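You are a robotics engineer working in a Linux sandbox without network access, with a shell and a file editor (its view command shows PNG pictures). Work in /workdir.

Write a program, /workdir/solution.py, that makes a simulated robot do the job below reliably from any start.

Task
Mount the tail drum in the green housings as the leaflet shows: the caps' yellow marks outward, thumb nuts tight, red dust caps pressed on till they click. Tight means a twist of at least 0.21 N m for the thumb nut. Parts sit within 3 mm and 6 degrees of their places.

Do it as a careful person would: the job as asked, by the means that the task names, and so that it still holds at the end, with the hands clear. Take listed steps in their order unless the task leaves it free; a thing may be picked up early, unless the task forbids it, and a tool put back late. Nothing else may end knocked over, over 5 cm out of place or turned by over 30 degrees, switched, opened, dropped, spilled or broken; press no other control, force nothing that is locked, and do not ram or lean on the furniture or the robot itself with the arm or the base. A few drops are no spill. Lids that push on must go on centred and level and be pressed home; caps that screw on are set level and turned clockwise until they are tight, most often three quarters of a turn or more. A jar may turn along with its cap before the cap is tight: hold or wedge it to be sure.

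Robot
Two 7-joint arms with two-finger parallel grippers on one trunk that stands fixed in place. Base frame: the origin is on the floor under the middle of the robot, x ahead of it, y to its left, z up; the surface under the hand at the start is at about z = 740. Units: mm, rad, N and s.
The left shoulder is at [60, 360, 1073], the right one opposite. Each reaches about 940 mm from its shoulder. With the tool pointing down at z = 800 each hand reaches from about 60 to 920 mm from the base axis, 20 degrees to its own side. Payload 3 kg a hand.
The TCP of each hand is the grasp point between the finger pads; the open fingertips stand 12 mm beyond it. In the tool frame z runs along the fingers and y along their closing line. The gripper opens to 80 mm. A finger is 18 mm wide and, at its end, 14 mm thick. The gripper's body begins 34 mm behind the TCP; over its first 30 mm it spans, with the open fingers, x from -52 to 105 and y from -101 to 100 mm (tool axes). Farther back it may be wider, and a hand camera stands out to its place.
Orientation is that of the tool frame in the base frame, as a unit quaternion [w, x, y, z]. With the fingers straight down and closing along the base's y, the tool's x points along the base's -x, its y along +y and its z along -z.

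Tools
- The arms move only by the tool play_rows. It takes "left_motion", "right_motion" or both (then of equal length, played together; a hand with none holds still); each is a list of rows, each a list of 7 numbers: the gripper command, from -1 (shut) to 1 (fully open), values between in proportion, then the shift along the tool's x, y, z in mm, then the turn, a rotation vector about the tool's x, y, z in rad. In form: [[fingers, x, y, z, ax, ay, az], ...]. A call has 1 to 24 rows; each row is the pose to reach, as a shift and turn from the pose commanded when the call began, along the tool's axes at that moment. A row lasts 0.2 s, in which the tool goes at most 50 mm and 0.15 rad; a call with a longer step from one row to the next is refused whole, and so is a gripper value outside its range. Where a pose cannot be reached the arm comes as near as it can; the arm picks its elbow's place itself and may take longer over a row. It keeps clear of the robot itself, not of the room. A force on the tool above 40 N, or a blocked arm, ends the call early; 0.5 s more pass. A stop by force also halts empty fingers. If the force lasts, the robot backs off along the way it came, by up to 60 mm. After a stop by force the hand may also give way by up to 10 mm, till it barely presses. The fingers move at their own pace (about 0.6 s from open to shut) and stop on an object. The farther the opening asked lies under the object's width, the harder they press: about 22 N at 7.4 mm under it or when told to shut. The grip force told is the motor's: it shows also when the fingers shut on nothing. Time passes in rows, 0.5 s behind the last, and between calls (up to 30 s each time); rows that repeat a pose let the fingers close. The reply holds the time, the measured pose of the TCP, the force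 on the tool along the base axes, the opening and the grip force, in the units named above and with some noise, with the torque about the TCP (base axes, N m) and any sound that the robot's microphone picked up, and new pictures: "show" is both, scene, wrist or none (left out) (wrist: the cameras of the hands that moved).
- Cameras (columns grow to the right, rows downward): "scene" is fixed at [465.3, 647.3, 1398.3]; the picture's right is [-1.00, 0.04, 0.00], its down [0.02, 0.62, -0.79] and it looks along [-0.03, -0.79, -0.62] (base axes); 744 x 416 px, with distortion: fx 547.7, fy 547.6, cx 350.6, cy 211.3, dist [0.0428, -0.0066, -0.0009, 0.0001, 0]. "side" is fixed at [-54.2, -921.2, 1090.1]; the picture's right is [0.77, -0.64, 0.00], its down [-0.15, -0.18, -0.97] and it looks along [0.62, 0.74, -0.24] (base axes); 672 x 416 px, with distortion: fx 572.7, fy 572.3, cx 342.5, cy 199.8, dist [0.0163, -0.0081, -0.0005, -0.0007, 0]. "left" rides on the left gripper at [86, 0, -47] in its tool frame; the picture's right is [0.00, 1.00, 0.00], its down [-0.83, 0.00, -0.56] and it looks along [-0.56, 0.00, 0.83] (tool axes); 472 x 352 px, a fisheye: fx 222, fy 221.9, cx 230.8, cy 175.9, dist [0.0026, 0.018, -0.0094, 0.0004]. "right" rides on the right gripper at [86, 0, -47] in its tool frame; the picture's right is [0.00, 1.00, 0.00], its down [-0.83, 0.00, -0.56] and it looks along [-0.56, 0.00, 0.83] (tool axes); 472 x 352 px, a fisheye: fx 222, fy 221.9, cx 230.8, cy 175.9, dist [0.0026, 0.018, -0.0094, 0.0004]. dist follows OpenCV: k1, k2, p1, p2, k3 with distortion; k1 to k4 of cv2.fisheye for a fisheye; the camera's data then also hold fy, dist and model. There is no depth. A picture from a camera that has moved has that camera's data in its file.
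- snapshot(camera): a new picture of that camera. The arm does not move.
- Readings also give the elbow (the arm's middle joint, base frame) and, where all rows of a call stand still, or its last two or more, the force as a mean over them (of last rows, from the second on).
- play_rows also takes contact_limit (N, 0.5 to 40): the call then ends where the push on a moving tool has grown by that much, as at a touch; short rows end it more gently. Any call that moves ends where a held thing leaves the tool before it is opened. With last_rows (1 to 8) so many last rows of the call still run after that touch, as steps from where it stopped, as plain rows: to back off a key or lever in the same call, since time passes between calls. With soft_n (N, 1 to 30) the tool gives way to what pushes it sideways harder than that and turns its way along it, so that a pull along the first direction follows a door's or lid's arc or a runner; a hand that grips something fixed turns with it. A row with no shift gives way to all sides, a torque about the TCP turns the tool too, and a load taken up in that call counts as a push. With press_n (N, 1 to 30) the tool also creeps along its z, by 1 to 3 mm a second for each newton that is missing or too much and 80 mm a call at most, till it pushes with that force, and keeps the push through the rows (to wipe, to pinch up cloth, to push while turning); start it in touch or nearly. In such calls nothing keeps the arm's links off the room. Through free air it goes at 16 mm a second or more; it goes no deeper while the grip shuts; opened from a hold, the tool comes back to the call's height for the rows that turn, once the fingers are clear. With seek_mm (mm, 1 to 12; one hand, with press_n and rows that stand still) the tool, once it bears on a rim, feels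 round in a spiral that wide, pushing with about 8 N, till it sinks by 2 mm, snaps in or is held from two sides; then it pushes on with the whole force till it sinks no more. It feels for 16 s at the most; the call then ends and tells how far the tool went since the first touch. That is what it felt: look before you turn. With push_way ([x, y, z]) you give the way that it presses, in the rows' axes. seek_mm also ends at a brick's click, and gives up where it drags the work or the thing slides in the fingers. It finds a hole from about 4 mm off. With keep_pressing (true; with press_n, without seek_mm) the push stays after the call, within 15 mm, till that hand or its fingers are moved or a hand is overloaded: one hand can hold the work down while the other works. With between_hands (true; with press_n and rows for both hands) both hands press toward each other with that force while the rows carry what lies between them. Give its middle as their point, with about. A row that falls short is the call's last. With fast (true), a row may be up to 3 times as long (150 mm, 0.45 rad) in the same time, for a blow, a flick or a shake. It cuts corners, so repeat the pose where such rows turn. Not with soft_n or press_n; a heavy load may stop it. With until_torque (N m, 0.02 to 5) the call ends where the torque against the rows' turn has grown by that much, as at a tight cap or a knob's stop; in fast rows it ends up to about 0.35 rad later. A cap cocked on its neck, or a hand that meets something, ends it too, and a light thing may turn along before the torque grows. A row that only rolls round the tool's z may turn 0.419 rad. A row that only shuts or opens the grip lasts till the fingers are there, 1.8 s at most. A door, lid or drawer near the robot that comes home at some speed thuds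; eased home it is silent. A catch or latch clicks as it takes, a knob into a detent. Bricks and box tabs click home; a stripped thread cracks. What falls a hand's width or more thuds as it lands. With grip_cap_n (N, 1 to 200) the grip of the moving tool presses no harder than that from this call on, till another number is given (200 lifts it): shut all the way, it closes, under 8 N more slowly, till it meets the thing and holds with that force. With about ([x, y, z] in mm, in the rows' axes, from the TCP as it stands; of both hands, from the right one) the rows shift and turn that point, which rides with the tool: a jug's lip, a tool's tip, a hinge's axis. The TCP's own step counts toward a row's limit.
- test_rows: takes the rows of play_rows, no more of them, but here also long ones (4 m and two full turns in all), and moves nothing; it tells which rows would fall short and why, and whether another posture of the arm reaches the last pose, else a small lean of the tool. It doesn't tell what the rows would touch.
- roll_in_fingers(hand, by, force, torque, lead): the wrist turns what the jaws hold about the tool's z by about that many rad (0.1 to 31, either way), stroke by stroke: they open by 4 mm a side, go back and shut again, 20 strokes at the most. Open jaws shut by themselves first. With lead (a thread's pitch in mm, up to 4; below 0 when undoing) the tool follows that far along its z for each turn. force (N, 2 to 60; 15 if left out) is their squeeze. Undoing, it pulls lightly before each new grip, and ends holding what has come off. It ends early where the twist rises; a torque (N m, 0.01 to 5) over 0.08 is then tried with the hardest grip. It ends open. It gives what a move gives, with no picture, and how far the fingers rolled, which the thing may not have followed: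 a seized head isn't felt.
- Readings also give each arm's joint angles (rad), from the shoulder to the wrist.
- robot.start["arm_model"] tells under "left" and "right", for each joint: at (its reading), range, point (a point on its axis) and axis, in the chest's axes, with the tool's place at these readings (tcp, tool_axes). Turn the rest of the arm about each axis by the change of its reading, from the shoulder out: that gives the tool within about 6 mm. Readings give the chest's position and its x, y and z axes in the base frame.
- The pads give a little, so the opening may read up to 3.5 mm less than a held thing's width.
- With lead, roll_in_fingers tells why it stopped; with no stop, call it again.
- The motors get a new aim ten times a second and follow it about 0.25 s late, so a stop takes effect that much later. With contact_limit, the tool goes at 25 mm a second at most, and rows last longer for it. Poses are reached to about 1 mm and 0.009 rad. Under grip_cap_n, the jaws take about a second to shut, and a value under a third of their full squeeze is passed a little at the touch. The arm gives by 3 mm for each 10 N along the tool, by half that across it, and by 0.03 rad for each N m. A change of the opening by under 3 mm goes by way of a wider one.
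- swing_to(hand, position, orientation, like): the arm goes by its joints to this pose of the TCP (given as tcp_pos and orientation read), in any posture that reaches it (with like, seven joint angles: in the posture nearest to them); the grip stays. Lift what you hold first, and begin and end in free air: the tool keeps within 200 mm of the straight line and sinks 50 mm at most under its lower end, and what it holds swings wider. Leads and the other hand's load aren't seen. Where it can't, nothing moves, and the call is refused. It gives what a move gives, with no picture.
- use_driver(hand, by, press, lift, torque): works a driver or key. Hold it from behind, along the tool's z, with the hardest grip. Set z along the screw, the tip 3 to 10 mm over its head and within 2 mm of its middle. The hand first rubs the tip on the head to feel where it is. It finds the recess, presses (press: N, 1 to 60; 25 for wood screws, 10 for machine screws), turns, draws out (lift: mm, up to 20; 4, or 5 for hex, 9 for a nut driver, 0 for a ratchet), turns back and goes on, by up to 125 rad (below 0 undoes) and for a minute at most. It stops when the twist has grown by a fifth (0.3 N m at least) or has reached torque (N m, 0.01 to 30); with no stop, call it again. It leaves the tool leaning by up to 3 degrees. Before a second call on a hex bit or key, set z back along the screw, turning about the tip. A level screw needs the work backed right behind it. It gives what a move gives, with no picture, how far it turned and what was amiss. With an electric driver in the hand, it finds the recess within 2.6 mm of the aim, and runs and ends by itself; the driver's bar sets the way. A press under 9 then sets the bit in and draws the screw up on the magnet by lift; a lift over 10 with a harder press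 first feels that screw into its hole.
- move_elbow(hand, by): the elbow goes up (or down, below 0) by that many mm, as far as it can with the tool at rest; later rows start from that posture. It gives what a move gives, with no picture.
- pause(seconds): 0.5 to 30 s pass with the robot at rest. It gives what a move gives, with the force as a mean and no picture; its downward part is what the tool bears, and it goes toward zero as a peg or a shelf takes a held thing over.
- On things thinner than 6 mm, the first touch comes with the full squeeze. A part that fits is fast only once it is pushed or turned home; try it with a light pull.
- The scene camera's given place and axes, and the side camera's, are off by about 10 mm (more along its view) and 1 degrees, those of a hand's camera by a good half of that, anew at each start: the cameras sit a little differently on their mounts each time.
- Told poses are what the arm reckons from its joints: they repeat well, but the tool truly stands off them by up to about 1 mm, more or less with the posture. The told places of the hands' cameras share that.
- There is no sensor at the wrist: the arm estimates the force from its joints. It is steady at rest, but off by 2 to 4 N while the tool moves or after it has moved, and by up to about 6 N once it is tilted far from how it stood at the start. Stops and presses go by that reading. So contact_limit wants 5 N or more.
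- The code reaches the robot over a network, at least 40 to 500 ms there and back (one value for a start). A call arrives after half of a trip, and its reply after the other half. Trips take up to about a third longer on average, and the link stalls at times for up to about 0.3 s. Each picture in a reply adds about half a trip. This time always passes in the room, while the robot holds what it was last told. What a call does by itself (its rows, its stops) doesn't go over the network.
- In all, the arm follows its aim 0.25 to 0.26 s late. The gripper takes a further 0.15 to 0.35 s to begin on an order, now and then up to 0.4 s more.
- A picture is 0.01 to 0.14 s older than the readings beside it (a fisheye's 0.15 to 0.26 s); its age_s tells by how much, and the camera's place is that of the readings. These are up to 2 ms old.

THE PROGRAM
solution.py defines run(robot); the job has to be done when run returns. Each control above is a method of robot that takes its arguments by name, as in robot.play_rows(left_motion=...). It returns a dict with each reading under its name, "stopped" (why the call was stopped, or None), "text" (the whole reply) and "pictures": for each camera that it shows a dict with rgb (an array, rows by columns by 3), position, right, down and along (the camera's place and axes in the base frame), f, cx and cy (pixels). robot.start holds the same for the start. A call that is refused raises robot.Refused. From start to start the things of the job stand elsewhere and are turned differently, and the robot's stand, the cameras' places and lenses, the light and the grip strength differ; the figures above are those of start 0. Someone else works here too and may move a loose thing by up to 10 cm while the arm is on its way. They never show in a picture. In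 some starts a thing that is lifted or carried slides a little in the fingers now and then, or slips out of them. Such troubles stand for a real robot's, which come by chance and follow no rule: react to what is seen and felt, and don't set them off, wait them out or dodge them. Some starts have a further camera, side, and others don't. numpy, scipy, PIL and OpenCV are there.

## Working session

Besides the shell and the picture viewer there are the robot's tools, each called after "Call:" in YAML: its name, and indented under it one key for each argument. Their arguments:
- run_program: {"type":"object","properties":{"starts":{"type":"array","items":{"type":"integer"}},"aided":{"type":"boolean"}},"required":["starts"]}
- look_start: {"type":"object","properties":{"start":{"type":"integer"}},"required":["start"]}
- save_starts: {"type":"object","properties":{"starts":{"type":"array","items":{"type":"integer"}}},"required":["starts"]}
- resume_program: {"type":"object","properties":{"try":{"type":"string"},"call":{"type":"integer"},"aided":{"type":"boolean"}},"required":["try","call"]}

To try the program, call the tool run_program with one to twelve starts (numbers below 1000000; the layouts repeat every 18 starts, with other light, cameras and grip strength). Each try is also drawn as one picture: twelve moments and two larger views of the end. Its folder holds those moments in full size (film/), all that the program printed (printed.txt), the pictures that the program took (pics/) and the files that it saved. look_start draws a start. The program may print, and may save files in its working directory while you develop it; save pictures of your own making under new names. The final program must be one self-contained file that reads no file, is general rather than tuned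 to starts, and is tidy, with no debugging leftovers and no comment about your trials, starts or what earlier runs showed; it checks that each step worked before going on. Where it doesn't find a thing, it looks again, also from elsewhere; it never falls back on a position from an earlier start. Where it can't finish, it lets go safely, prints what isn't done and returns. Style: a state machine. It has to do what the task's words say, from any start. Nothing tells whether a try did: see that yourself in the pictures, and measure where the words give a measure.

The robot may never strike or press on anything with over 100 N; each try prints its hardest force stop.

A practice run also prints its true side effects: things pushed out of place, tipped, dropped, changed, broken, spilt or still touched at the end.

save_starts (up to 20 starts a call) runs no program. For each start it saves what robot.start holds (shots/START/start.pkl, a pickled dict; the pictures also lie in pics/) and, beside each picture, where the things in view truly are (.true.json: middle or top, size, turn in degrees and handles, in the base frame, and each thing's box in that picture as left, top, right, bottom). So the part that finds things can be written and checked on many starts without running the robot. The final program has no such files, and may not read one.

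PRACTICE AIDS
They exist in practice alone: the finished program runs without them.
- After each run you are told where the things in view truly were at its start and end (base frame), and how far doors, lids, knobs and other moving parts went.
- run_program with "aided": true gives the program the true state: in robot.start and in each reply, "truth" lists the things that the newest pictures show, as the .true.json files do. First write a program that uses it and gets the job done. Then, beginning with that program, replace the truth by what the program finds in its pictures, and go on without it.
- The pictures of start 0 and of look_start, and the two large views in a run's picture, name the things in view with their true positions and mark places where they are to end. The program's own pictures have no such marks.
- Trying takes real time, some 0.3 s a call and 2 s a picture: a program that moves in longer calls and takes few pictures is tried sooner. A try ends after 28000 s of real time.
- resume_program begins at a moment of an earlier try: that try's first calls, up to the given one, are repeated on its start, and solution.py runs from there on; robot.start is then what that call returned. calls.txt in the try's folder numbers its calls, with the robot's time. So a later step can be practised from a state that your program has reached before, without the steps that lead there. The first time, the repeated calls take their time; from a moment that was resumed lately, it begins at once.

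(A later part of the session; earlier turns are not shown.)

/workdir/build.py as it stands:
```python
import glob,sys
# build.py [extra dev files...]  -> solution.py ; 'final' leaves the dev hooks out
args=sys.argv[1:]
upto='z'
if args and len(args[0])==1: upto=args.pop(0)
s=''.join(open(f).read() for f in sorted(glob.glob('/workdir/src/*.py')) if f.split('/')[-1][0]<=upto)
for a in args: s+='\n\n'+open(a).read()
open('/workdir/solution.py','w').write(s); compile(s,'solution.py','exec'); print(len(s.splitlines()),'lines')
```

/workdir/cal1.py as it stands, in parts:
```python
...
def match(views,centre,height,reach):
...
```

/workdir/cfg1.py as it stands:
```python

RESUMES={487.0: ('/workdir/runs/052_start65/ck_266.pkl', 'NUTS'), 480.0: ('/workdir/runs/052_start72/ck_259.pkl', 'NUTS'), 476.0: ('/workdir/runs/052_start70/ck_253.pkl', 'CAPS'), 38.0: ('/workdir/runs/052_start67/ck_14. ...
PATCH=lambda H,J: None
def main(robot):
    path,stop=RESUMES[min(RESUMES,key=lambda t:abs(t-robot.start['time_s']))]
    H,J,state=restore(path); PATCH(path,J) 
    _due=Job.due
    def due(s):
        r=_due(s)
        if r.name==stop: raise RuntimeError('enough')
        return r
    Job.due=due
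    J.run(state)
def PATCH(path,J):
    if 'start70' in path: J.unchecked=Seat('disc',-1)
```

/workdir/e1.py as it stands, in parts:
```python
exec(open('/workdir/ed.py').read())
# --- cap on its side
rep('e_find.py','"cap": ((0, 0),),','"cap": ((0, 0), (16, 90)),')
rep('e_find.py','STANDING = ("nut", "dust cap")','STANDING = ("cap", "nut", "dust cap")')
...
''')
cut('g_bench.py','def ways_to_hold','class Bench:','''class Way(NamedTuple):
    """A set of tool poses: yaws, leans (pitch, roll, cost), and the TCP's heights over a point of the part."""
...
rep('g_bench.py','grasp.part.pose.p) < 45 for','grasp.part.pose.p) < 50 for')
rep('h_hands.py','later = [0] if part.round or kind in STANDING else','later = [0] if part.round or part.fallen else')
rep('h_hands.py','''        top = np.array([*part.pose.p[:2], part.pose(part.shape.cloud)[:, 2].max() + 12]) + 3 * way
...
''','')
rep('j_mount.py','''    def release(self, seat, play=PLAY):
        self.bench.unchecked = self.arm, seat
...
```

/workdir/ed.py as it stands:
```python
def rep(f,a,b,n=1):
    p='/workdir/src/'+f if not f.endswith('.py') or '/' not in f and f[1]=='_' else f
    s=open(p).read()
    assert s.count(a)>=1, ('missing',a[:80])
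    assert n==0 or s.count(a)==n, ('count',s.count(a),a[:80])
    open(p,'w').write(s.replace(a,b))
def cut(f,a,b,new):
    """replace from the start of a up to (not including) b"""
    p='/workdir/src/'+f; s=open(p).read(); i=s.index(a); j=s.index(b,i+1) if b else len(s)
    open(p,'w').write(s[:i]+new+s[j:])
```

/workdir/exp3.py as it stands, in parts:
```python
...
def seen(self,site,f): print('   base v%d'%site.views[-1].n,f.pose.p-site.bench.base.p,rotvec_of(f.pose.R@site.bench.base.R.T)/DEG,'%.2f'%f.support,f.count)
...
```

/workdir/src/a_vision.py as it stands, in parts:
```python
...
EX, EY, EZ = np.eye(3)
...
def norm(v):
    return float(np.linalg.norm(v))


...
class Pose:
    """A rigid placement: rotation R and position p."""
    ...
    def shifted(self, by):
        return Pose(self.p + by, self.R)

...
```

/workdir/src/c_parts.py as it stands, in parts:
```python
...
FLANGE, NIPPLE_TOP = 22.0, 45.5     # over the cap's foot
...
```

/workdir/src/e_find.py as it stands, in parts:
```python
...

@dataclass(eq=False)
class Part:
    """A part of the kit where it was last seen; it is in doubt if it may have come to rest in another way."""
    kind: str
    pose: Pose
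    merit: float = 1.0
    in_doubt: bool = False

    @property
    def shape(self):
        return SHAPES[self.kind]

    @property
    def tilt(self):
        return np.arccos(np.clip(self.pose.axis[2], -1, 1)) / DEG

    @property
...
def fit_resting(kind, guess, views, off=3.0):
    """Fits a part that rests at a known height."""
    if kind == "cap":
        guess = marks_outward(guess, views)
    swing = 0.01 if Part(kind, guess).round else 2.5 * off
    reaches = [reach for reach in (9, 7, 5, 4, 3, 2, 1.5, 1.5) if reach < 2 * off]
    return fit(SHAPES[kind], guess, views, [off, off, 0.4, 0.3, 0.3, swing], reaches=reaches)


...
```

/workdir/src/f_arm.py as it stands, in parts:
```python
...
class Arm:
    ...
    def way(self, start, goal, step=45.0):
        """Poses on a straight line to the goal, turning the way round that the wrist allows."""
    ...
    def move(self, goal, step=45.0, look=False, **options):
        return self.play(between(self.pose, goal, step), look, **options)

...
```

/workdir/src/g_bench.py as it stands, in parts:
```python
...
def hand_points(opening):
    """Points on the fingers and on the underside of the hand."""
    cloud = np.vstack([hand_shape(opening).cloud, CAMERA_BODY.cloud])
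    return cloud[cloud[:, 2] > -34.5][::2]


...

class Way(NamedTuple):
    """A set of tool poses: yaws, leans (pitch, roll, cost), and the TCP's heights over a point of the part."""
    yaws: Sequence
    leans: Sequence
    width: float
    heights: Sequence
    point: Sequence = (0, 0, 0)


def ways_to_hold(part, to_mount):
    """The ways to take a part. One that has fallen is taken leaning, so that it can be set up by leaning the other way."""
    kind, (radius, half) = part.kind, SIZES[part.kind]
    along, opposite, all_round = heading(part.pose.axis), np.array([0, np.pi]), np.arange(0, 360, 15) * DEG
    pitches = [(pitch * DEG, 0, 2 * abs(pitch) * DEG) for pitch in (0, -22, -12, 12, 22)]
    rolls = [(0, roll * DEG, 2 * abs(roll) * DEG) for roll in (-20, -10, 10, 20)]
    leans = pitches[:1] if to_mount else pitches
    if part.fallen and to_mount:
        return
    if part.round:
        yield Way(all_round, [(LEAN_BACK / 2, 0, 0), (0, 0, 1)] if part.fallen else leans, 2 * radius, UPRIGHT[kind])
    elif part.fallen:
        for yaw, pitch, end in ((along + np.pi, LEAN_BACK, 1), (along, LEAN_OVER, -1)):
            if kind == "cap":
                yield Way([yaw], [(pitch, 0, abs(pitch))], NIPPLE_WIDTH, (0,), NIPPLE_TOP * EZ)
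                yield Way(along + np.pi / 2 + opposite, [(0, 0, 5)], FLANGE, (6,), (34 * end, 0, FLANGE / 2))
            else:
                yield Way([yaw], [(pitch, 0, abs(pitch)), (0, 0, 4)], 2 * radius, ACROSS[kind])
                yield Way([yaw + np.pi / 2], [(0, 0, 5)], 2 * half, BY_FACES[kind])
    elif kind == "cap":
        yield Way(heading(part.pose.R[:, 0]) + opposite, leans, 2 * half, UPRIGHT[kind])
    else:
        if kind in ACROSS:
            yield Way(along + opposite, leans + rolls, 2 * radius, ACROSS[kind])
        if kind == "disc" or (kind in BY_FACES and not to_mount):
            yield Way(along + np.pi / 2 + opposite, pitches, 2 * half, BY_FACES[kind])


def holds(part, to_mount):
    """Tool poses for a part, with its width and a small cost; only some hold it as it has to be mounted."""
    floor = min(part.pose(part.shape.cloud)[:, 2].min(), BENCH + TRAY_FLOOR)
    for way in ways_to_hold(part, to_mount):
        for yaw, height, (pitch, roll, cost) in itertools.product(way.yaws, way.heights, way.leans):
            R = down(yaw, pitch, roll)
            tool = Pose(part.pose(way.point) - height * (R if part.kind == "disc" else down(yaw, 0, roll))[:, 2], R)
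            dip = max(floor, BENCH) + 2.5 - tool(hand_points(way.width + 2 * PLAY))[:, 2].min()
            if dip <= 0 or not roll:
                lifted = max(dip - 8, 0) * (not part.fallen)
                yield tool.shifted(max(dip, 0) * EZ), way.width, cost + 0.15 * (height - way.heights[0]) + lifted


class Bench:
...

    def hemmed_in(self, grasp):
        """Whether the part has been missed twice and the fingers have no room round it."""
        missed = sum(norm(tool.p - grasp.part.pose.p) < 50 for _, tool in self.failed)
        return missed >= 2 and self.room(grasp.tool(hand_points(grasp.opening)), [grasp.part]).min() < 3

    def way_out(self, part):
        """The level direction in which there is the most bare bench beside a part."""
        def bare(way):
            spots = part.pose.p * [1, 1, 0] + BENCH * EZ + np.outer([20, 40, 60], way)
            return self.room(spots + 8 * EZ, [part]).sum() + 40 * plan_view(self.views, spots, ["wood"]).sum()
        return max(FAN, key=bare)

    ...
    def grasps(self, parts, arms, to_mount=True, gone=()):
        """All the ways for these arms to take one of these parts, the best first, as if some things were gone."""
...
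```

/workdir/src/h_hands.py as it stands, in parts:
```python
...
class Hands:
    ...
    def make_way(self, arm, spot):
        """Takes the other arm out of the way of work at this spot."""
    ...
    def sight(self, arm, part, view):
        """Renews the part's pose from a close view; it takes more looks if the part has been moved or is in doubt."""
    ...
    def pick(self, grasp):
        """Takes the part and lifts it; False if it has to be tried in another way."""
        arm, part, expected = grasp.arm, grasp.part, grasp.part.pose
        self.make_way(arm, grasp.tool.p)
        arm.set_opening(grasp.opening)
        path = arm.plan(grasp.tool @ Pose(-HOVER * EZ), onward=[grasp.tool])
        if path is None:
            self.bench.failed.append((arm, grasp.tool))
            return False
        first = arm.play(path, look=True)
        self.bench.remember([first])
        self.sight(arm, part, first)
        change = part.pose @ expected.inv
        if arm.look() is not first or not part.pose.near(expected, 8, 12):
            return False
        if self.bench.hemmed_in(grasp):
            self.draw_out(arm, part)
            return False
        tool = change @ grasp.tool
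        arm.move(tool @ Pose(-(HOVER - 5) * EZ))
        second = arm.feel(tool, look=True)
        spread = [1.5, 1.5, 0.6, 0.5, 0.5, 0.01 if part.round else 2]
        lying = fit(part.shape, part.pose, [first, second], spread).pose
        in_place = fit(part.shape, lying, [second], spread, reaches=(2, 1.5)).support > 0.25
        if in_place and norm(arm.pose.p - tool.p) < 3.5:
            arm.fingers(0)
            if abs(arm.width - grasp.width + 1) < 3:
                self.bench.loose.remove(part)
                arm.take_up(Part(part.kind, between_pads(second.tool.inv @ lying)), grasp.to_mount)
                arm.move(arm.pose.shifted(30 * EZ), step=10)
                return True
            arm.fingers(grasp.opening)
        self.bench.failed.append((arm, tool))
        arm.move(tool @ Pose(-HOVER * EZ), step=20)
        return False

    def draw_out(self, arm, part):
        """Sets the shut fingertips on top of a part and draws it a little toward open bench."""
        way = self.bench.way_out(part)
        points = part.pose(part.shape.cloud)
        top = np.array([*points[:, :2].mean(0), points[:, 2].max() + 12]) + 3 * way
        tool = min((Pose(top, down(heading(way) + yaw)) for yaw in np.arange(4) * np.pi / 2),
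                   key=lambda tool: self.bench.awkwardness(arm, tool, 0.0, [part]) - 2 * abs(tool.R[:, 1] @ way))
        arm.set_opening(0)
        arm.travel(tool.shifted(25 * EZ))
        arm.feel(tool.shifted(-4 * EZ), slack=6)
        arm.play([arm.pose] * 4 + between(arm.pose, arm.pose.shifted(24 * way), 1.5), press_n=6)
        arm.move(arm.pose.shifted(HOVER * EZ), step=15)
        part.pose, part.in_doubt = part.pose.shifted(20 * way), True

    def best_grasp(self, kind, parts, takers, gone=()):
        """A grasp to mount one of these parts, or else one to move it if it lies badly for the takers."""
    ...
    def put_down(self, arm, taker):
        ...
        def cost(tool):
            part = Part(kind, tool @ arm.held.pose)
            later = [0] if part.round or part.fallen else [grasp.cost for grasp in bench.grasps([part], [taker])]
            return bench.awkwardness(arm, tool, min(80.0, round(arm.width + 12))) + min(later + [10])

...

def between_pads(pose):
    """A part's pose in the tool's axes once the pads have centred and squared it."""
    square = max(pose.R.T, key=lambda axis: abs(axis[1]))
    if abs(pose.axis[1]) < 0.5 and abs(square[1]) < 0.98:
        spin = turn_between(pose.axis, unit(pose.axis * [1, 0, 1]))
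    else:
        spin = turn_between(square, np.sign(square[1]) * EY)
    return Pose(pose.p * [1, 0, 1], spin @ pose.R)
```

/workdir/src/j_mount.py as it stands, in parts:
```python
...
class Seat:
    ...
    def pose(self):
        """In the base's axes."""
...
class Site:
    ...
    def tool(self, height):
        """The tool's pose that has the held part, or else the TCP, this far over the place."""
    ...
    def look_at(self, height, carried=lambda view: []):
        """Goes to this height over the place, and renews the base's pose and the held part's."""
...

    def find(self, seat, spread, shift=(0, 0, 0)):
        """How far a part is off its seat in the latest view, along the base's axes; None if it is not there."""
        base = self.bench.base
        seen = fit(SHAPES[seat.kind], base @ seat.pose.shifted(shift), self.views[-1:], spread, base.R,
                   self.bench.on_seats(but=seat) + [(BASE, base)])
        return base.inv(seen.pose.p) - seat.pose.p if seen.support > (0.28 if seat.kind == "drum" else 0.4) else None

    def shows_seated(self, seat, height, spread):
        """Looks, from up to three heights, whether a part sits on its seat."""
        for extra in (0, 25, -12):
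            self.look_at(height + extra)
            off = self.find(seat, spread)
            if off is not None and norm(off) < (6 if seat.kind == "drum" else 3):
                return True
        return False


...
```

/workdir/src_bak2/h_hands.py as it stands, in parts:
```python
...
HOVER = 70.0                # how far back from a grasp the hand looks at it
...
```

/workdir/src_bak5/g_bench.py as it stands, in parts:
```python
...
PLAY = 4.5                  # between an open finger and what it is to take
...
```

View /workdir/v/a.png

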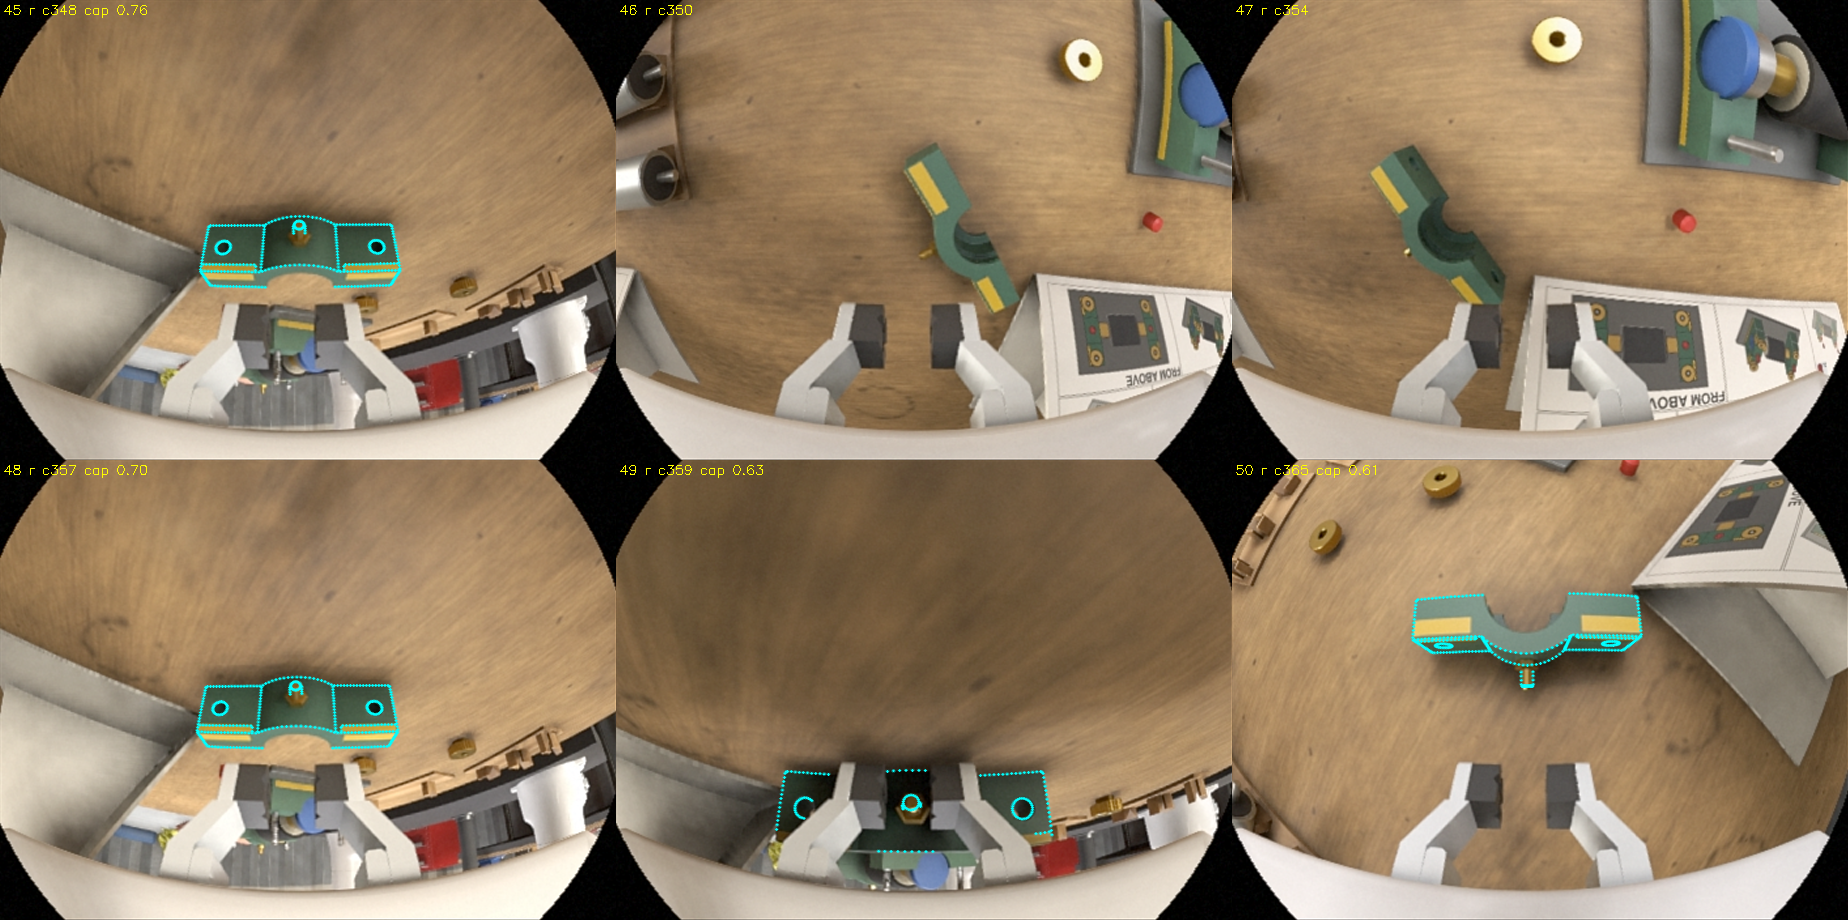

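```bash
cd /workdir && cat > e2.py <<'EOF'
exec(open('/workdir/ed.py').read())
rep('e_find.py','''    if kind == "cap":
        guess = marks_outward''','''    if kind == "cap" and Part(kind, guess).upright:
        guess = marks_outward''')
rep('g_bench.py','NIPPLE_WIDTH, (0,), NIPPLE_TOP * EZ)','NIPPLE_WIDTH, (6,), (NIPPLE_TOP + 5.5) * EZ)')
s=open('/workdir/src/g_bench.py').read()
i=s.index('class Way('); j=s.index('def ways_to_hold'); way=s[i:j]
rep('g_bench.py',way,'')
cut('g_bench.py','@dataclass\nclass Grasp','def ways_to_hold',way+'''@dataclass
class Grasp:
    """The tool's pose for taking a part in one of its ways, and how awkward that is."""
    arm: Arm
    part: Part
    tool: Pose
    way: Way
    cost: float
    to_mount: bool

    @property
    def opening(self):
        return min(80.0, self.way.width + 2 * PLAY)


''')
rep('g_bench.py','''    """A set of tool poses: yaws, leans (pitch, roll, cost), and the TCP's heights over a point of the part."""''',
 '''    """A way to hold a part: the tool's yaws and leans (pitch, roll, cost), the width, the TCP's heights over a point."""''')
rep('g_bench.py','Tool poses for a part, with its width and a small cost;','Tool poses for a part, each with its way and a small cost;')
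rep('g_bench.py','yield tool.shifted(max(dip, 0) * EZ), way.width, cost','yield tool.shifted(max(dip, 0) * EZ), way, cost')
cut('g_bench.py','    def hemmed_in','    def way_out','''    def hemmed_in(self, grasp):
        """Whether the hand has no room at a part that has fallen, or that has been missed twice."""
        hand = hand_points(grasp.opening)
        room = min(self.room(grasp.tool(hand - back * EZ), [grasp.part]).min() for back in (0, HOVER / 2, HOVER))
        missed = sum(norm(tool.p - grasp.part.pose.p) < 55 for _, tool in self.failed)
        return room < 3 if missed >= 2 else grasp.part.fallen and room < -3

''')
rep('h_hands.py','''        if self.bench.hemmed_in(grasp):
            self.draw_out(arm, part)
            return False
''','')
rep('h_hands.py','''        self.make_way(arm, grasp.tool.p)
''','''        self.make_way(arm, grasp.tool.p)
        if self.bench.hemmed_in(grasp):
            self.draw_out(arm, part)
            return False
''')
rep('h_hands.py','abs(arm.width - grasp.width + 1) < 3','abs(arm.width - grasp.way.width + 1) < 3')
rep('h_hands.py','between_pads(second.tool.inv @ lying))','between_pads(second.tool.inv @ lying, grasp.way.point))')
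rep('h_hands.py','''def between_pads(pose):
    """A part's pose in the tool's axes once the pads have centred and squared it."""''','''def between_pads(pose, point=(0, 0, 0)):
    """A part's pose in the tool's axes once the pads have squared it and centred this point of it."""''')
rep('h_hands.py','''    return Pose(pose.p * [1, 0, 1], spin @ pose.R)''','''    return Pose(pose(point) * [1, 0, 1], spin @ pose.R) @ Pose(-np.array(point))''')
rep('h_hands.py','''        arm.move(arm.pose.shifted(HOVER * EZ), step=15)
        part.pose, part.in_doubt = part.pose.shifted(20 * way), True
''','''        part.pose, part.in_doubt = part.pose.shifted(20 * way), True
        self.sight(arm, part, arm.move(arm.pose.shifted(HOVER * EZ), step=15, look=True))
''')
rep('h_hands.py','''            later = [0] if part.round or part.fallen else [grasp.cost for grasp in bench.grasps([part], [taker])]
''','''            tips_up = part.fallen and part.tilt < 80
            later = [0] if part.round or tips_up else [grasp.cost for grasp in bench.grasps([part], [taker], not part.fallen)]
''')
EOF
python e2.py; python build.py hook.py dev.py cfg1.py
```

```text
2514 lines
```

Call:
resume_program:
  try: "runs/052_start65"
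  call: 266

```text
start 65: the program ran to its end; ended at 687 s after 100 calls; force stops 1, the hardest at 40 N; side effects: none; picture: runs/055_start65/film.png
truly, at the start (base frame, mm): tail drum middle [411.0, 219.0, 768.0], turned -100.0 degrees; drum shaft middle [343.0, -162.0, 768.0], turned -87.0 degrees; brass spacer middle [602.0, 221.0, 753.0], turned -24.0 degrees; ball bearing middle [593.0, 129.0, 760.0], turned -105.0 degrees; end disc middle [353.0, 74.0, 780.0], turned -91.0 degrees; housing cap middle [487.0, 75.0, 763.0], turned 102.0 degrees; brass spacer middle [375.0, -301.0, 753.0], turned 37.0 degrees; ball bearing middle [285.0, -482.0, 760.0], turned 66.0 degrees; end disc middle [355.0, -442.0, 780.0], turned -92.0 degrees; housing cap middle [477.0, -403.0, 763.0], turned 166.0 degrees; dust cap middle [371.0, 228.0, 748.0], turned 84.0 degrees; thumb nut middle [350.0, 232.0, 747.0], turned -30.0 degrees; thumb nut middle [522.0, 225.0, 747.0], turned -144.0 degrees; dust cap middle [454.0, -271.0, 748.0], turned 44.0 degrees; thumb nut middle [627.0, -110.0, 747.0], turned -108.0 degrees; thumb nut middle [289.0, -327.0, 747.0], turned -131.0 degrees
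truly, at the end (base frame, mm): tail drum middle [510.0, -129.0, 783.0], turned -90.0 degrees; brass spacer middle [510.0, -78.0, 783.0], turned -90.0 degrees; ball bearing middle [510.0, -201.0, 784.0], turned 90.0 degrees; end disc middle [510.0, -47.0, 784.0], turned -90.0 degrees; housing cap middle [510.0, -206.0, 807.0], turned -90.0 degrees; brass spacer middle [510.0, -180.0, 783.0], turned -90.0 degrees; ball bearing middle [510.0, -59.0, 784.0], turned -90.0 degrees; end disc middle [510.0, -213.0, 784.0], turned -90.0 degrees; housing cap middle [510.0, -54.0, 807.0], turned 90.0 degrees; dust cap middle [371.0, 228.0, 748.0], turned 84.0 degrees; thumb nut middle [350.0, 232.0, 747.0], turned -30.0 degrees; thumb nut middle [522.0, 225.0, 747.0], turned -144.0 degrees; dust cap middle [454.0, -271.0, 748.0], turned 44.0 degrees; thumb nut middle [627.0, -110.0, 747.0], turned -108.0 degrees; thumb nut middle [289.0, -327.0, 747.0], turned -131.0 degrees; bearing bed middle [510.0, -130.0, 781.0], turned -90.0 degrees
```

Call:
resume_program:
  try: "runs/052_start72"
  call: 259

```text
start 72: the program ran to its end; ended at 618 s after 66 calls; force stops 0; side effects: none; picture: runs/056_start72/film.png
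truly, at the start (base frame, mm): tail drum middle [415.0, -58.0, 786.0], turned -93.0 degrees; drum shaft middle [407.0, -218.0, 768.0], turned -93.0 degrees; brass spacer middle [476.0, 193.0, 753.0], turned -19.0 degrees; ball bearing middle [320.0, -119.0, 760.0], turned 147.0 degrees; end disc middle [396.0, 107.0, 780.0], turned -85.0 degrees; housing cap middle [602.0, 171.0, 763.0], turned 97.0 degrees; brass spacer middle [603.0, -478.0, 753.0], turned 124.0 degrees; ball bearing middle [497.0, -475.0, 760.0], turned -78.0 degrees; end disc middle [383.0, -445.0, 780.0], turned -77.0 degrees; housing cap middle [699.0, -443.0, 763.0], turned 166.0 degrees; dust cap middle [326.0, 173.0, 748.0], turned 107.0 degrees; thumb nut middle [426.0, 36.0, 747.0], turned -176.0 degrees; thumb nut middle [588.0, 34.0, 747.0], turned -27.0 degrees; dust cap middle [669.0, -208.0, 748.0], turned -77.0 degrees; thumb nut middle [556.0, -302.0, 747.0], turned -168.0 degrees; thumb nut middle [490.0, -380.0, 747.0], turned 74.0 degrees
truly, at the end (base frame, mm): tail drum middle [560.0, -129.0, 783.0], turned -90.0 degrees; brass spacer middle [560.0, -79.0, 783.0], turned 90.0 degrees; end disc middle [560.0, -46.0, 784.0], turned -90.0 degrees; housing cap middle [560.0, -54.0, 807.0], turned 90.0 degrees; brass spacer middle [560.0, -180.0, 783.0], turned 90.0 degrees; ball bearing middle [560.0, -201.0, 784.0], turned -90.0 degrees; end disc middle [560.0, -213.0, 784.0], turned -90.0 degrees; housing cap middle [560.0, -206.0, 807.0], turned -90.0 degrees; dust cap middle [326.0, 173.0, 748.0], turned 107.0 degrees; thumb nut middle [426.0, 36.0, 747.0], turned -176.0 degrees; thumb nut middle [588.0, 34.0, 747.0], turned -27.0 degrees; dust cap middle [669.0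, -208.0, 748.0], turned -77.0 degrees; thumb nut middle [556.0, -302.0, 747.0], turned -168.0 degrees; thumb nut middle [490.0, -380.0, 747.0], turned 74.0 degrees; bearing bed middle [560.0, -130.0, 781.0], turned -90.0 degrees; drum cradle middle [414.0, -158.0, 755.0], turned -93.0 degrees
```

```bash
cd /workdir && for r in 055_start65 056_start72; do cut -c1-200 runs/$r/printed.txt | grep -v "^ *$\|base v\|find v\|truth\|^stock" | head -40; echo; done
```

```text
STATE RECOVER t487 call 266 j [[0.7, 0.3, -0.1], [-0.5, -0.6, 0.2]]
STATE CAPS t501 call 272 j [[0.4, -0.1, 0.4], [-0.7, -0.6, 0.3]]
pick right cap cost 0.8 True [ 478.89 -403.77  739.77] moved [ 0.11  0.01 -0.22] merit 0.65 w 32.0 [-0.59  0.   28.51] t528
   hold v10 cap  [-0.59  0.   28.51] firm [-0.31 -0.21 -0.4 ] free [-0.43 -0.11 -1.01] ax [-0.13  0.02  0.  ] 0.80
   hold v11 cap  [-0.59  0.   28.51] firm [-0.32 -0.21 -0.5 ] free [-0.43 -0.1  -1.09] ax [-0.09  0.01  0.  ] 0.80
   [286 t539] play_rows stopped in row 9 (right hand): TOUCH []
   lowered cap -1.9
STATE CHECK t542 call 288 j [[-0.0, -0.6, -0.3], [0.0, 0.4, 0.6]]
STATE CAPS t543 call 289 j [[-0.0, -0.6, -0.3], [0.0, 0.4, 0.6]]
   [292 t551] play_rows stopped in row 6 (right hand): the force on the tool passed its limit at 40 N (the readings are from after the stop) []
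AGAIN cap [496.88  49.41 756.16] -> (array([500.23,  51.43, 756.38]), array([ 0.15, -0.99, -0.  ]), 0.46)
DRAWN right cap [500.23  51.43 756.38] [466.39  82.34 854.49]
pick right cap cost 13.7 False [500.23  51.43 756.38] moved [15.1  18.2   0.22] merit 0.46 w 0.0 None t563
   [301 t571] play_rows stopped in row 6 (right hand): TOUCH []
AGAIN cap [506.41  70.45 756.38] -> (array([508. ,  72.9, 756.5]), array([ 0.15, -0.99, -0.  ]), 0.45)
DRAWN right cap [508.   72.9 756.5] [474.93 102.93 855.09]
pick right cap cost 17.1 False [508.   72.9 756.5] moved [ 7.77 21.47  0.12] merit 0.45 w 0.0 None t584
pick left cap cost 9.8 True [506.32  72.78 756.29] moved [-1.67 -0.12 -0.21] merit 0.56 w 22.0 [33.76 11.    5.41] t599
   hold v21 cap SLID [33.76 11.    5.41] firm [-0.11  0.43  0.93] free [-0.13  0.42  0.86] ax [0.03 0.   0.01] 0.75
FERRY put down cap [456.08 154.64 756.85]
AGAIN cap [456.08 154.64 756.85] -> (array([457.5 , 154.02, 756.21]), array([ 0., -1., -0.]), 0.53)
pick right cap cost 1.1 False [457.5  154.02 756.21] moved [ 1.42 -0.62 -0.64] merit 0.53 w 15.8 None t621
   [331 t625] swing_to  []
   SWING right [420.2 183.4 959.5] [0.792, 0.538, 0.232, 1.583, -0.113, 1.215, 0.14]
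pick right cap cost 1.1 True [457.59 155.05 756.16] moved [ 0.09  1.03 -0.05] merit 0.60 w 5.8 [-45.95  -0.    23.69] t636
   hold v27 cap SLID [-45.95  -0.    23.69] firm [-0.71 -0.12 10.72] free [-0.88 -0.11 11.09] ax [-3.6   0.   -7.38] 0.26
FERRY put down cap [ 629.44 -374.84  745.77]
AGAIN cap [ 629.44 -374.84  745.77] -> (array([ 613.61, -375.87,  740.02]), array([-0., -0.,  1.]), 0.73)
pick right cap cost 0.2 False [ 613.61 -375.87  740.02] moved [-15.82  -1.03  -5.75] merit 0.73 w 40.7 None t660
pick right cap cost 0.1 True [ 613.75 -375.47  740.29] moved [0.14 0.4  0.27] merit 0.65 w 32.0 [ 0.15  0.   28.39] t672
   hold v33 cap  [ 0.15  0.   28.39] firm [-0.07 -0.13  0.07] free [-0.08 -0.    0.  ] ax [-0.17 -0.   -0.  ] 0.74
   hold v34 cap  [ 0.15  0.   28.39] firm [-0.02 -0.17  0.05] free [ 0.01 -0.12  0.21] ax [-0.24  0.   -0.  ] 0.73
   lowered cap -1.3
STATE CHECK t685 call 365 j [[-0.0, -0.6, -0.3], [0.3, 0.1, 0.0]]
Traceback (most recent call last):
  File "solution.py", line 2435, in run
    try: globals().get('main',_run)(LOG['robot'])
         ~~~~~~~~~~~~~~~~~~~~~~~~~~^^^^^^^^^^^^^^
  File "solution.py", line 2512, in main
    J.run(state)

STATE RECOVER t480 call 259 j [[-0.0, -0.6, -0.3], [-0.0, 0.4, -0.1]]
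STATE CAPS t491 call 263 j [[0.5, 0.2, 0.2], [-0.0, -0.1, -0.2]]
AGAIN cap [ 729.98 -446.    755.94] -> (array([ 729.39, -446.71,  756.02]), array([ 0.93, -0.36,  0.  ]), 0.56)
pick right cap cost 5.8 False [ 729.39 -446.71  756.02] moved [-0.6  -0.71  0.08] merit 0.56 w 30.7 None t514
pick right cap cost 5.8 True [ 729.49 -446.89  755.76] moved [ 0.11 -0.18 -0.26] merit 0.66 w 22.1 [33.89 11.    6.34] t526
   hold v13 cap  [33.89 11.    6.34] firm [-0.06  0.38  0.61] free [0.01 0.46 0.58] ax [-0.12  0.    0.01] 0.72
FERRY put down cap [ 647.8  -373.65  756.15]
AGAIN cap [ 647.8  -373.65  756.15] -> (array([ 648.21, -373.37,  756.1 ]), array([-0., -1.,  0.]), 0.52)
pick right cap cost 1.3 False [ 648.21 -373.37  756.1 ] moved [ 0.42  0.28 -0.05] merit 0.52 w 16.1 None t548
pick right cap cost 1.3 True [ 648.1  -372.41  755.91] moved [-0.11  0.97 -0.19] merit 0.60 w 5.5 [-44.81   0.    24.06] t562
   hold v19 cap  [-44.81   0.    24.06] firm [-0.15 -0.43 -0.29] free [-0.31 -0.49 -0.59] ax [-0.08 -0.   -0.2 ] 0.14
FERRY put down cap [ 515.96 -457.81  747.95]
AGAIN cap [ 515.96 -457.81  747.95] -> (array([ 494.23, -456.82,  739.99]), array([-0., -0.,  1.]), 0.67)
pick right cap cost 0.2 False [ 494.23 -456.82  739.99] moved [-21.73   0.98  -7.96] merit 0.67 w 40.8 None t588
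pick right cap cost 0.3 True [ 493.77 -456.86  739.73] moved [-0.45 -0.04 -0.26] merit 0.65 w 31.9 [-0.12  0.   29.03] t600
   hold v25 cap  [-0.12  0.   29.03] firm [-0.22  0.56  0.19] free [-0.27  0.58  0.22] ax [-0.02  0.   -0.  ] 0.74
   hold v26 cap  [-0.12  0.   29.03] firm [-0.2   0.55  0.11] free [-0.26  0.55  0.15] ax [-0.03  0.   -0.  ] 0.73
   [320 t612] play_rows stopped in row 9 (right hand): TOUCH []
   [322 t614] play_rows stopped in row 2 (right hand): TOUCH []
   lowered cap 2.3
STATE CHECK t617 call 324 j [[0.0, -0.6, -0.3], [0.6, 0.3, -0.3]]
Traceback (most recent call last):
  File "solution.py", line 2435, in run
    try: globals().get('main',_run)(LOG['robot'])
         ~~~~~~~~~~~~~~~~~~~~~~~~~~^^^^^^^^^^^^^^
  File "solution.py", line 2512, in main
    J.run(state)
    ~~~~~^^^^^^^
  File "solution.py", line 2477, in job_run
    try: state=self.states[state]() or self.due()
                                       ~~~~~~~~^^
  File "solution.py", line 2509, in due
    if r.name==stop: raise RuntimeError('enough')
                     ^^^^^^^^^^^^^^^^^^^^^^^^^^^^
RuntimeError: enough
```

Call:
resume_program:
  try: "runs/052_start70"
  call: 253

```text
start 70: the program ran to its end; ended at 578 s after 53 calls; force stops 0; side effects: none; picture: runs/057_start70/film.png
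truly, at the start (base frame, mm): tail drum middle [380.0, 129.0, 786.0], turned -91.0 degrees; drum shaft middle [377.0, -31.0, 768.0], turned -91.0 degrees; brass spacer middle [343.0, 376.0, 753.0], turned -45.0 degrees; ball bearing middle [522.0, 284.0, 760.0], turned -151.0 degrees; end disc middle [430.0, 277.0, 780.0], turned -79.0 degrees; housing cap middle [577.0, 374.0, 763.0], turned 46.0 degrees; brass spacer middle [542.0, -345.0, 753.0], turned -28.0 degrees; ball bearing middle [366.0, -181.0, 760.0], turned 12.0 degrees; end disc middle [521.0, -265.0, 780.0], turned -66.0 degrees; housing cap middle [680.0, -302.0, 763.0], turned 81.0 degrees; dust cap middle [467.0, -10.0, 748.0], turned -7.0 degrees; thumb nut middle [667.0, 144.0, 747.0], turned -64.0 degrees; thumb nut middle [565.0, 178.0, 747.0], turned -21.0 degrees; dust cap middle [708.0, 70.0, 748.0], turned 132.0 degrees; thumb nut middle [417.0, -344.0, 747.0], turned 91.0 degrees; thumb nut middle [721.0, -223.0, 747.0], turned -65.0 degrees
truly, at the end (base frame, mm): tail drum middle [560.0, 27.0, 783.0], turned -90.0 degrees; drum shaft middle [561.0, 26.0, 783.0], turned 90.0 degrees; brass spacer middle [560.0, 78.0, 783.0], turned 90.0 degrees; ball bearing middle [560.0, 97.0, 784.0], turned 90.0 degrees; end disc middle [561.0, 110.0, 784.0], turned -90.0 degrees; housing cap middle [577.0, 374.0, 763.0], turned 46.0 degrees; brass spacer middle [561.0, -24.0, 783.0], turned -90.0 degrees; ball bearing middle [561.0, -45.0, 784.0], turned -90.0 degrees; end disc middle [561.0, -57.0, 783.0], turned -90.0 degrees; housing cap middle [680.0, -302.0, 763.0], turned 81.0 degrees; dust cap middle [467.0, -10.0, 748.0], turned -7.0 degrees; thumb nut middle [667.0, 144.0, 747.0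], turned -64.0 degrees; thumb nut middle [565.0, 178.0, 747.0], turned -21.0 degrees; dust cap middle [708.0, 70.0, 748.0], turned 132.0 degrees; thumb nut middle [417.0, -344.0, 747.0], turned 91.0 degrees; thumb nut middle [721.0, -223.0, 747.0], turned -65.0 degrees
```

Call:
resume_program:
  try: "runs/052_start67"
  call: 14

```text
start 67: the program ran to its end; ended at 424 s after 239 calls; force stops 0; side effects: none; picture: runs/058_start67/film.png
truly, at the start (base frame, mm): tail drum middle [461.0, 111.0, 786.0], turned -85.0 degrees; drum shaft middle [474.0, -48.0, 768.0], turned -85.0 degrees; brass spacer middle [665.0, 331.0, 753.0], turned -43.0 degrees; ball bearing middle [452.0, 381.0, 760.0], turned -17.0 degrees; end disc middle [463.0, 243.0, 780.0], turned -101.0 degrees; housing cap middle [640.0, 206.0, 763.0], turned 89.0 degrees; brass spacer middle [390.0, -82.0, 753.0], turned 1.0 degrees; ball bearing middle [585.0, -313.0, 760.0], turned 102.0 degrees; end disc middle [485.0, -352.0, 780.0], turned -66.0 degrees; housing cap middle [604.0, -171.0, 763.0], turned -20.0 degrees; dust cap middle [593.0, 379.0, 748.0], turned -32.0 degrees; thumb nut middle [783.0, 247.0, 747.0], turned 48.0 degrees; thumb nut middle [724.0, 96.0, 747.0], turned 142.0 degrees; dust cap middle [467.0, -194.0, 748.0], turned -54.0 degrees; thumb nut middle [602.0, -266.0, 747.0], turned 1.0 degrees; thumb nut middle [674.0, -200.0, 747.0], turned 176.0 degrees
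truly, at the end (base frame, mm): tail drum middle [610.0, 20.0, 783.0], turned -90.0 degrees; drum shaft middle [610.0, 20.0, 783.0], turned 90.0 degrees; brass spacer middle [610.0, 71.0, 783.0], turned 90.0 degrees; ball bearing middle [610.0, 91.0, 784.0], turned -90.0 degrees; end disc middle [610.0, 104.0, 784.0], turned -90.0 degrees; housing cap middle [640.0, 206.0, 763.0], turned 89.0 degrees; brass spacer middle [610.0, -31.0, 783.0], turned -90.0 degrees; ball bearing middle [610.0, -51.0, 784.0], turned 90.0 degrees; end disc middle [610.0, -64.0, 784.0], turned -90.0 degrees; housing cap middle [604.0, -171.0, 763.0], turned -20.0 degrees; dust cap middle [593.0, 379.0, 748.0], turned -32.0 degrees; thumb nut middle [783.0, 247.0, 747.0], turned 48.0 degrees; thumb nut middle [724.0, 96.0, 747.0], turned 142.0 degrees; dust cap middle [467.0, -194.0, 748.0], turned -54.0 degrees; thumb nut middle [602.0, -266.0, 747.0], turned 1.0 degrees; thumb nut middle [674.0, -200.0, 747.0], turned 176.0 degrees
```

```bash
cd /workdir && for r in 057_start70 058_start67; do cut -c1-200 runs/$r/printed.txt | grep -v "^ *$\|base v\|truth\|^stock\|TOUCH\|hold v\|aim mis" | head -60; echo; done
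```

```text
STATE RECOVER t476 call 253 j [[-0.2, -0.6, -0.1], [0.5, 0.3, 0.0]]
   find v0 right disc None 0.35
   find v1 right disc [ 0.31 -0.7   3.22] 0.40
   find v2 right disc None 0.38
STATE DISCS t504 call 267 j [[0.1, -0.0, 0.3], [0.1, -0.2, -0.0]]
   pushed short 10.6
   find v12 right bearing None 0.21
   pushed short 10.1
   find v13 right bearing None 0.22
   pushed short 5.4
   find v14 right bearing None 0.08
TROUBLE While fitting the end discs: the right bearing does not go in against its lip. t554 call 294 views 15
STATE RECOVER t554 call 294 j [[-0.2, -0.6, -0.1], [0.3, 0.4, 0.2]]
   find v15 right disc [-0.41  0.05 -0.65] 0.68
Traceback (most recent call last):
  File "solution.py", line 2435, in run
    try: globals().get('main',_run)(LOG['robot'])
         ~~~~~~~~~~~~~~~~~~~~~~~~~~^^^^^^^^^^^^^^
  File "solution.py", line 2512, in main
    J.run(state)
    ~~~~~^^^^^^^
  File "solution.py", line 2477, in job_run
    try: state=self.states[state]() or self.due()
                                       ~~~~~~~~^^
  File "solution.py", line 2509, in due
    if r.name==stop: raise RuntimeError('enough')
                     ^^^^^^^^^^^^^^^^^^^^^^^^^^^^
RuntimeError: enough

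STATE DRUM t38 call 14 j [[0.1, -0.0, 0.4], [-0.1, -0.2, 0.1]]
pick left spacer cost 0.0 True [664.1  330.1  753.06] moved [ 0.2   0.85 -0.04] merit 0.41 w 25.0 [0.56 0.   0.58] t51
FERRY put down spacer [ 518.   -224.2   753.86]
pick left bearing cost 0.3 True [451.78 380.21 759.92] moved [ 2.58  0.25 -0.09] merit 0.38 w 13.9 [0.5  0.   8.76] t81
FERRY put down bearing [ 396.53 -200.12  759.39]
pick left drum cost 0.4 True [459.46 110.43 786.71] moved [0.63 0.24 0.04] merit 0.63 w 55.2 [-11.81   0.     1.56] t108
   [59 t115] swing_to  []
   SWING left [509.5  -0.5 984.5] [-0.211, 0.353, 0.593, 2.309, 1.787, 1.232, -1.107]
STATE SHAFT t115 call 60 j [[-0.2, 0.4, 0.6], [-0.1, -0.6, -0.1]]
pick right shaft cost 1.3 True [473.66 -46.9  767.98] moved [-0.35  0.26  0.01] merit 0.51 w 15.5 [1.52 0.   6.23] t129
STATE RINGS t156 call 81 j [[-0.2, 0.4, 0.6], [-0.1, 0.2, 0.3]]
   near v17 -0.5 shaft -8.0
pick right spacer cost 0.0 True [ 515.28 -222.56  753.77] moved [-2.72  1.63 -0.09] merit 0.50 w 25.0 [0.57 0.   3.22] t178
   tip v25 True 0.99@-1
   rings {('spacer', -1): -50.9}
STATE RINGS t199 call 107 j [[-0.2, 0.3, 0.6], [-0.0, 0.2, 0.2]]
   near v26 0.0 shaft -8.5
pick right spacer cost 0.5 True [389.79 -80.65 753.14] moved [0.79 0.31 0.11] merit 0.51 w 24.8 [-0.4  0.   2.7] t212
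   tip v34 True 0.99@0
   rings {('spacer', -1): -50.9, ('spacer', 1): 51.4}
STATE RINGS t231 call 128 j [[-0.2, 0.3, 0.6], [-0.0, 0.4, 0.2]]
   near v35 0.0 shaft -8.5
pick right bearing cost 0.1 True [ 396.14 -196.57  759.58] moved [-0.39  3.54  0.19] merit 0.44 w 39.3 [1.16 0.   0.45] t245
   tip v43 True 0.99@0
   rings {('spacer', -1): -50.9, ('spacer', 1): 51.4, ('bearing', -1): -73.9}
STATE RINGS t264 call 149 j [[-0.2, 0.3, 0.5], [0.2, 0.1, -0.0]]
   near v46 0.0 shaft 0.8
pick right bearing cost 2.5 True [ 584.62 -312.69  759.87] moved [-0.73 -0.45  0.01] merit 0.51 w 39.1 [-0.24  0.    5.82] t285
   tip v54 False 0.06@18
MISS bearing 1
   rings {('spacer', -1): -50.9, ('spacer', 1): 51.4, ('bearing', -1): -70.2}
STATE RINGS t303 call 174 j [[-0.2, 0.3, 0.5], [0.2, 0.5, -0.1]]
   near v57 -0.25 shaft 0.8
   tip v62 True 0.99@13
   rings {('spacer', -1): -50.9, ('spacer', 1): 51.4, ('bearing', -1): -70.5, ('bearing', 1): 77.2}
STATE SEAT t325 call 191 j [[-0.2, 0.3, 0.5], [0.2, 0.5, -0.1]]
   lowered drum -1.0
STATE CHECK t347 call 204 j [[0.3, 0.6, 0.3], [-0.1, -0.6, -0.2]]
   find v65 drum [ 0.16 -1.4  -1.52] 0.36
STATE DISCS t348 call 205 j [[0.3, 0.6, 0.3], [-0.1, -0.6, -0.2]]
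   pushed short -0.3
   find v67 left bearing [ 0.23 -1.21  0.24] 0.59
pick left disc cost 0.2 True [462.21 241.78 779.79] moved [ 1.04  0.48 -0.07] merit 0.70 w 7.1 [ 0.26  0.   26.47] t369
   lowered disc 5.3
STATE CHECK t382 call 227 j [[0.3, 0.4, 0.2], [-0.1, -0.6, -0.2]]
   find v72 left disc [ 1.62 -0.08 -1.29] 0.75
STATE DISCS t384 call 228 j [[0.3, 0.5, 0.2], [-0.1, -0.6, -0.2]]
   pushed short 0.9
   find v74 right bearing [-0.   -0.38  0.09] 0.59
pick right disc cost 0.0 True [ 484.26 -351.08  779.66] moved [-0.79 -0.46 -0.07] merit 0.75 w 7.1 [-0.55  0.   27.42] t409
   lowered disc 4.2
STATE CHECK t423 call 252 j [[-0.1, -0.6, -0.2], [0.5, 0.5, 0.0]]
   find v79 right disc [-0.35 -0.25 -0.52] 0.79
Traceback (most recent call last):
  File "solution.py", line 2435, in run
    try: globals().get('main',_run)(LOG['robot'])
         ~~~~~~~~~~~~~~~~~~~~~~~~~~^^^^^^^^^^^^^^
  File "solution.py", line 2512, in main
    J.run(state)
    ~~~~~^^^^^^^
```

```bash
cd /workdir && python - <<'EOF'
import glob,re,collections
D=collections.defaultdict(list)
for f in glob.glob('runs/0[45]*/printed.txt'):
    st=None
    for l in open(f):
        if l.startswith('STATE'): st=l.split()[1]
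        m=re.match(r'   find v\d+ (.*?) (None|\[.*\]) ([\d.]+)',l)
        if m and st in('CHECK','INSPECT'): D[st,m[1].replace('left ','').replace('right ','').replace('near ','').replace('far ','')].append(float(m[3]))
for k,v in D.items(): v.sort(); print(k,len(v),v[:12],v[len(v)//2])
EOF
python build.py hook.py dev.py
```

```text
('CHECK', 'drum') 12 [0.36, 0.4, 0.52, 0.54, 0.62, 0.62, 0.63, 0.64, 0.64, 0.65, 0.66, 0.7] 0.63
('CHECK', 'disc') 24 [0.64, 0.72, 0.75, 0.76, 0.76, 0.77, 0.78, 0.79, 0.79, 0.79, 0.79, 0.79] 0.79
('CHECK', 'cap') 22 [0.66, 0.69, 0.7, 0.71, 0.72, 0.72, 0.72, 0.73, 0.73, 0.73, 0.74, 0.74] 0.74
('CHECK', 'dust cap') 16 [0.64, 0.65, 0.67, 0.68, 0.68, 0.69, 0.69, 0.69, 0.7, 0.72, 0.72, 0.72] 0.7
('INSPECT', 'dust cap') 28 [0.65, 0.66, 0.66, 0.67, 0.68, 0.68, 0.69, 0.7, 0.7, 0.7, 0.7, 0.71] 0.71
('INSPECT', 'nut') 56 [0.58, 0.62, 0.62, 0.67, 0.67, 0.68, 0.68, 0.69, 0.69, 0.7, 0.71, 0.72] 0.77
2497 lines
```

```bash
cd /workdir && cat > e3.py <<'EOF'
exec(open('/workdir/ed.py').read())
rep('j_mount.py','def find(self, seat, spread, shift=(0, 0, 0)):','def find(self, seat, spread, shift=(0, 0, 0), support=0.4):')
rep('j_mount.py','if seen.support > (0.28 if seat.kind == "drum" else 0.4) else None','if seen.support > support else None')
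rep('j_mount.py','''        for extra in (0, 25, -12):
            self.look_at(height + extra)
            off = self.find(seat, spread)
            if off is not None and norm(off) < (6 if seat.kind == "drum" else 3):''','''        support, within = (0.28, 6) if seat.kind == "drum" else (0.48, 3)
        for extra in (0, 25, -12):
            self.look_at(height + extra)
            off = self.find(seat, spread, support=support)
            if off is not None and norm(off) < within:''')
EOF
python e3.py; python build.py hook.py dev.py
```

```text
2498 lines
```

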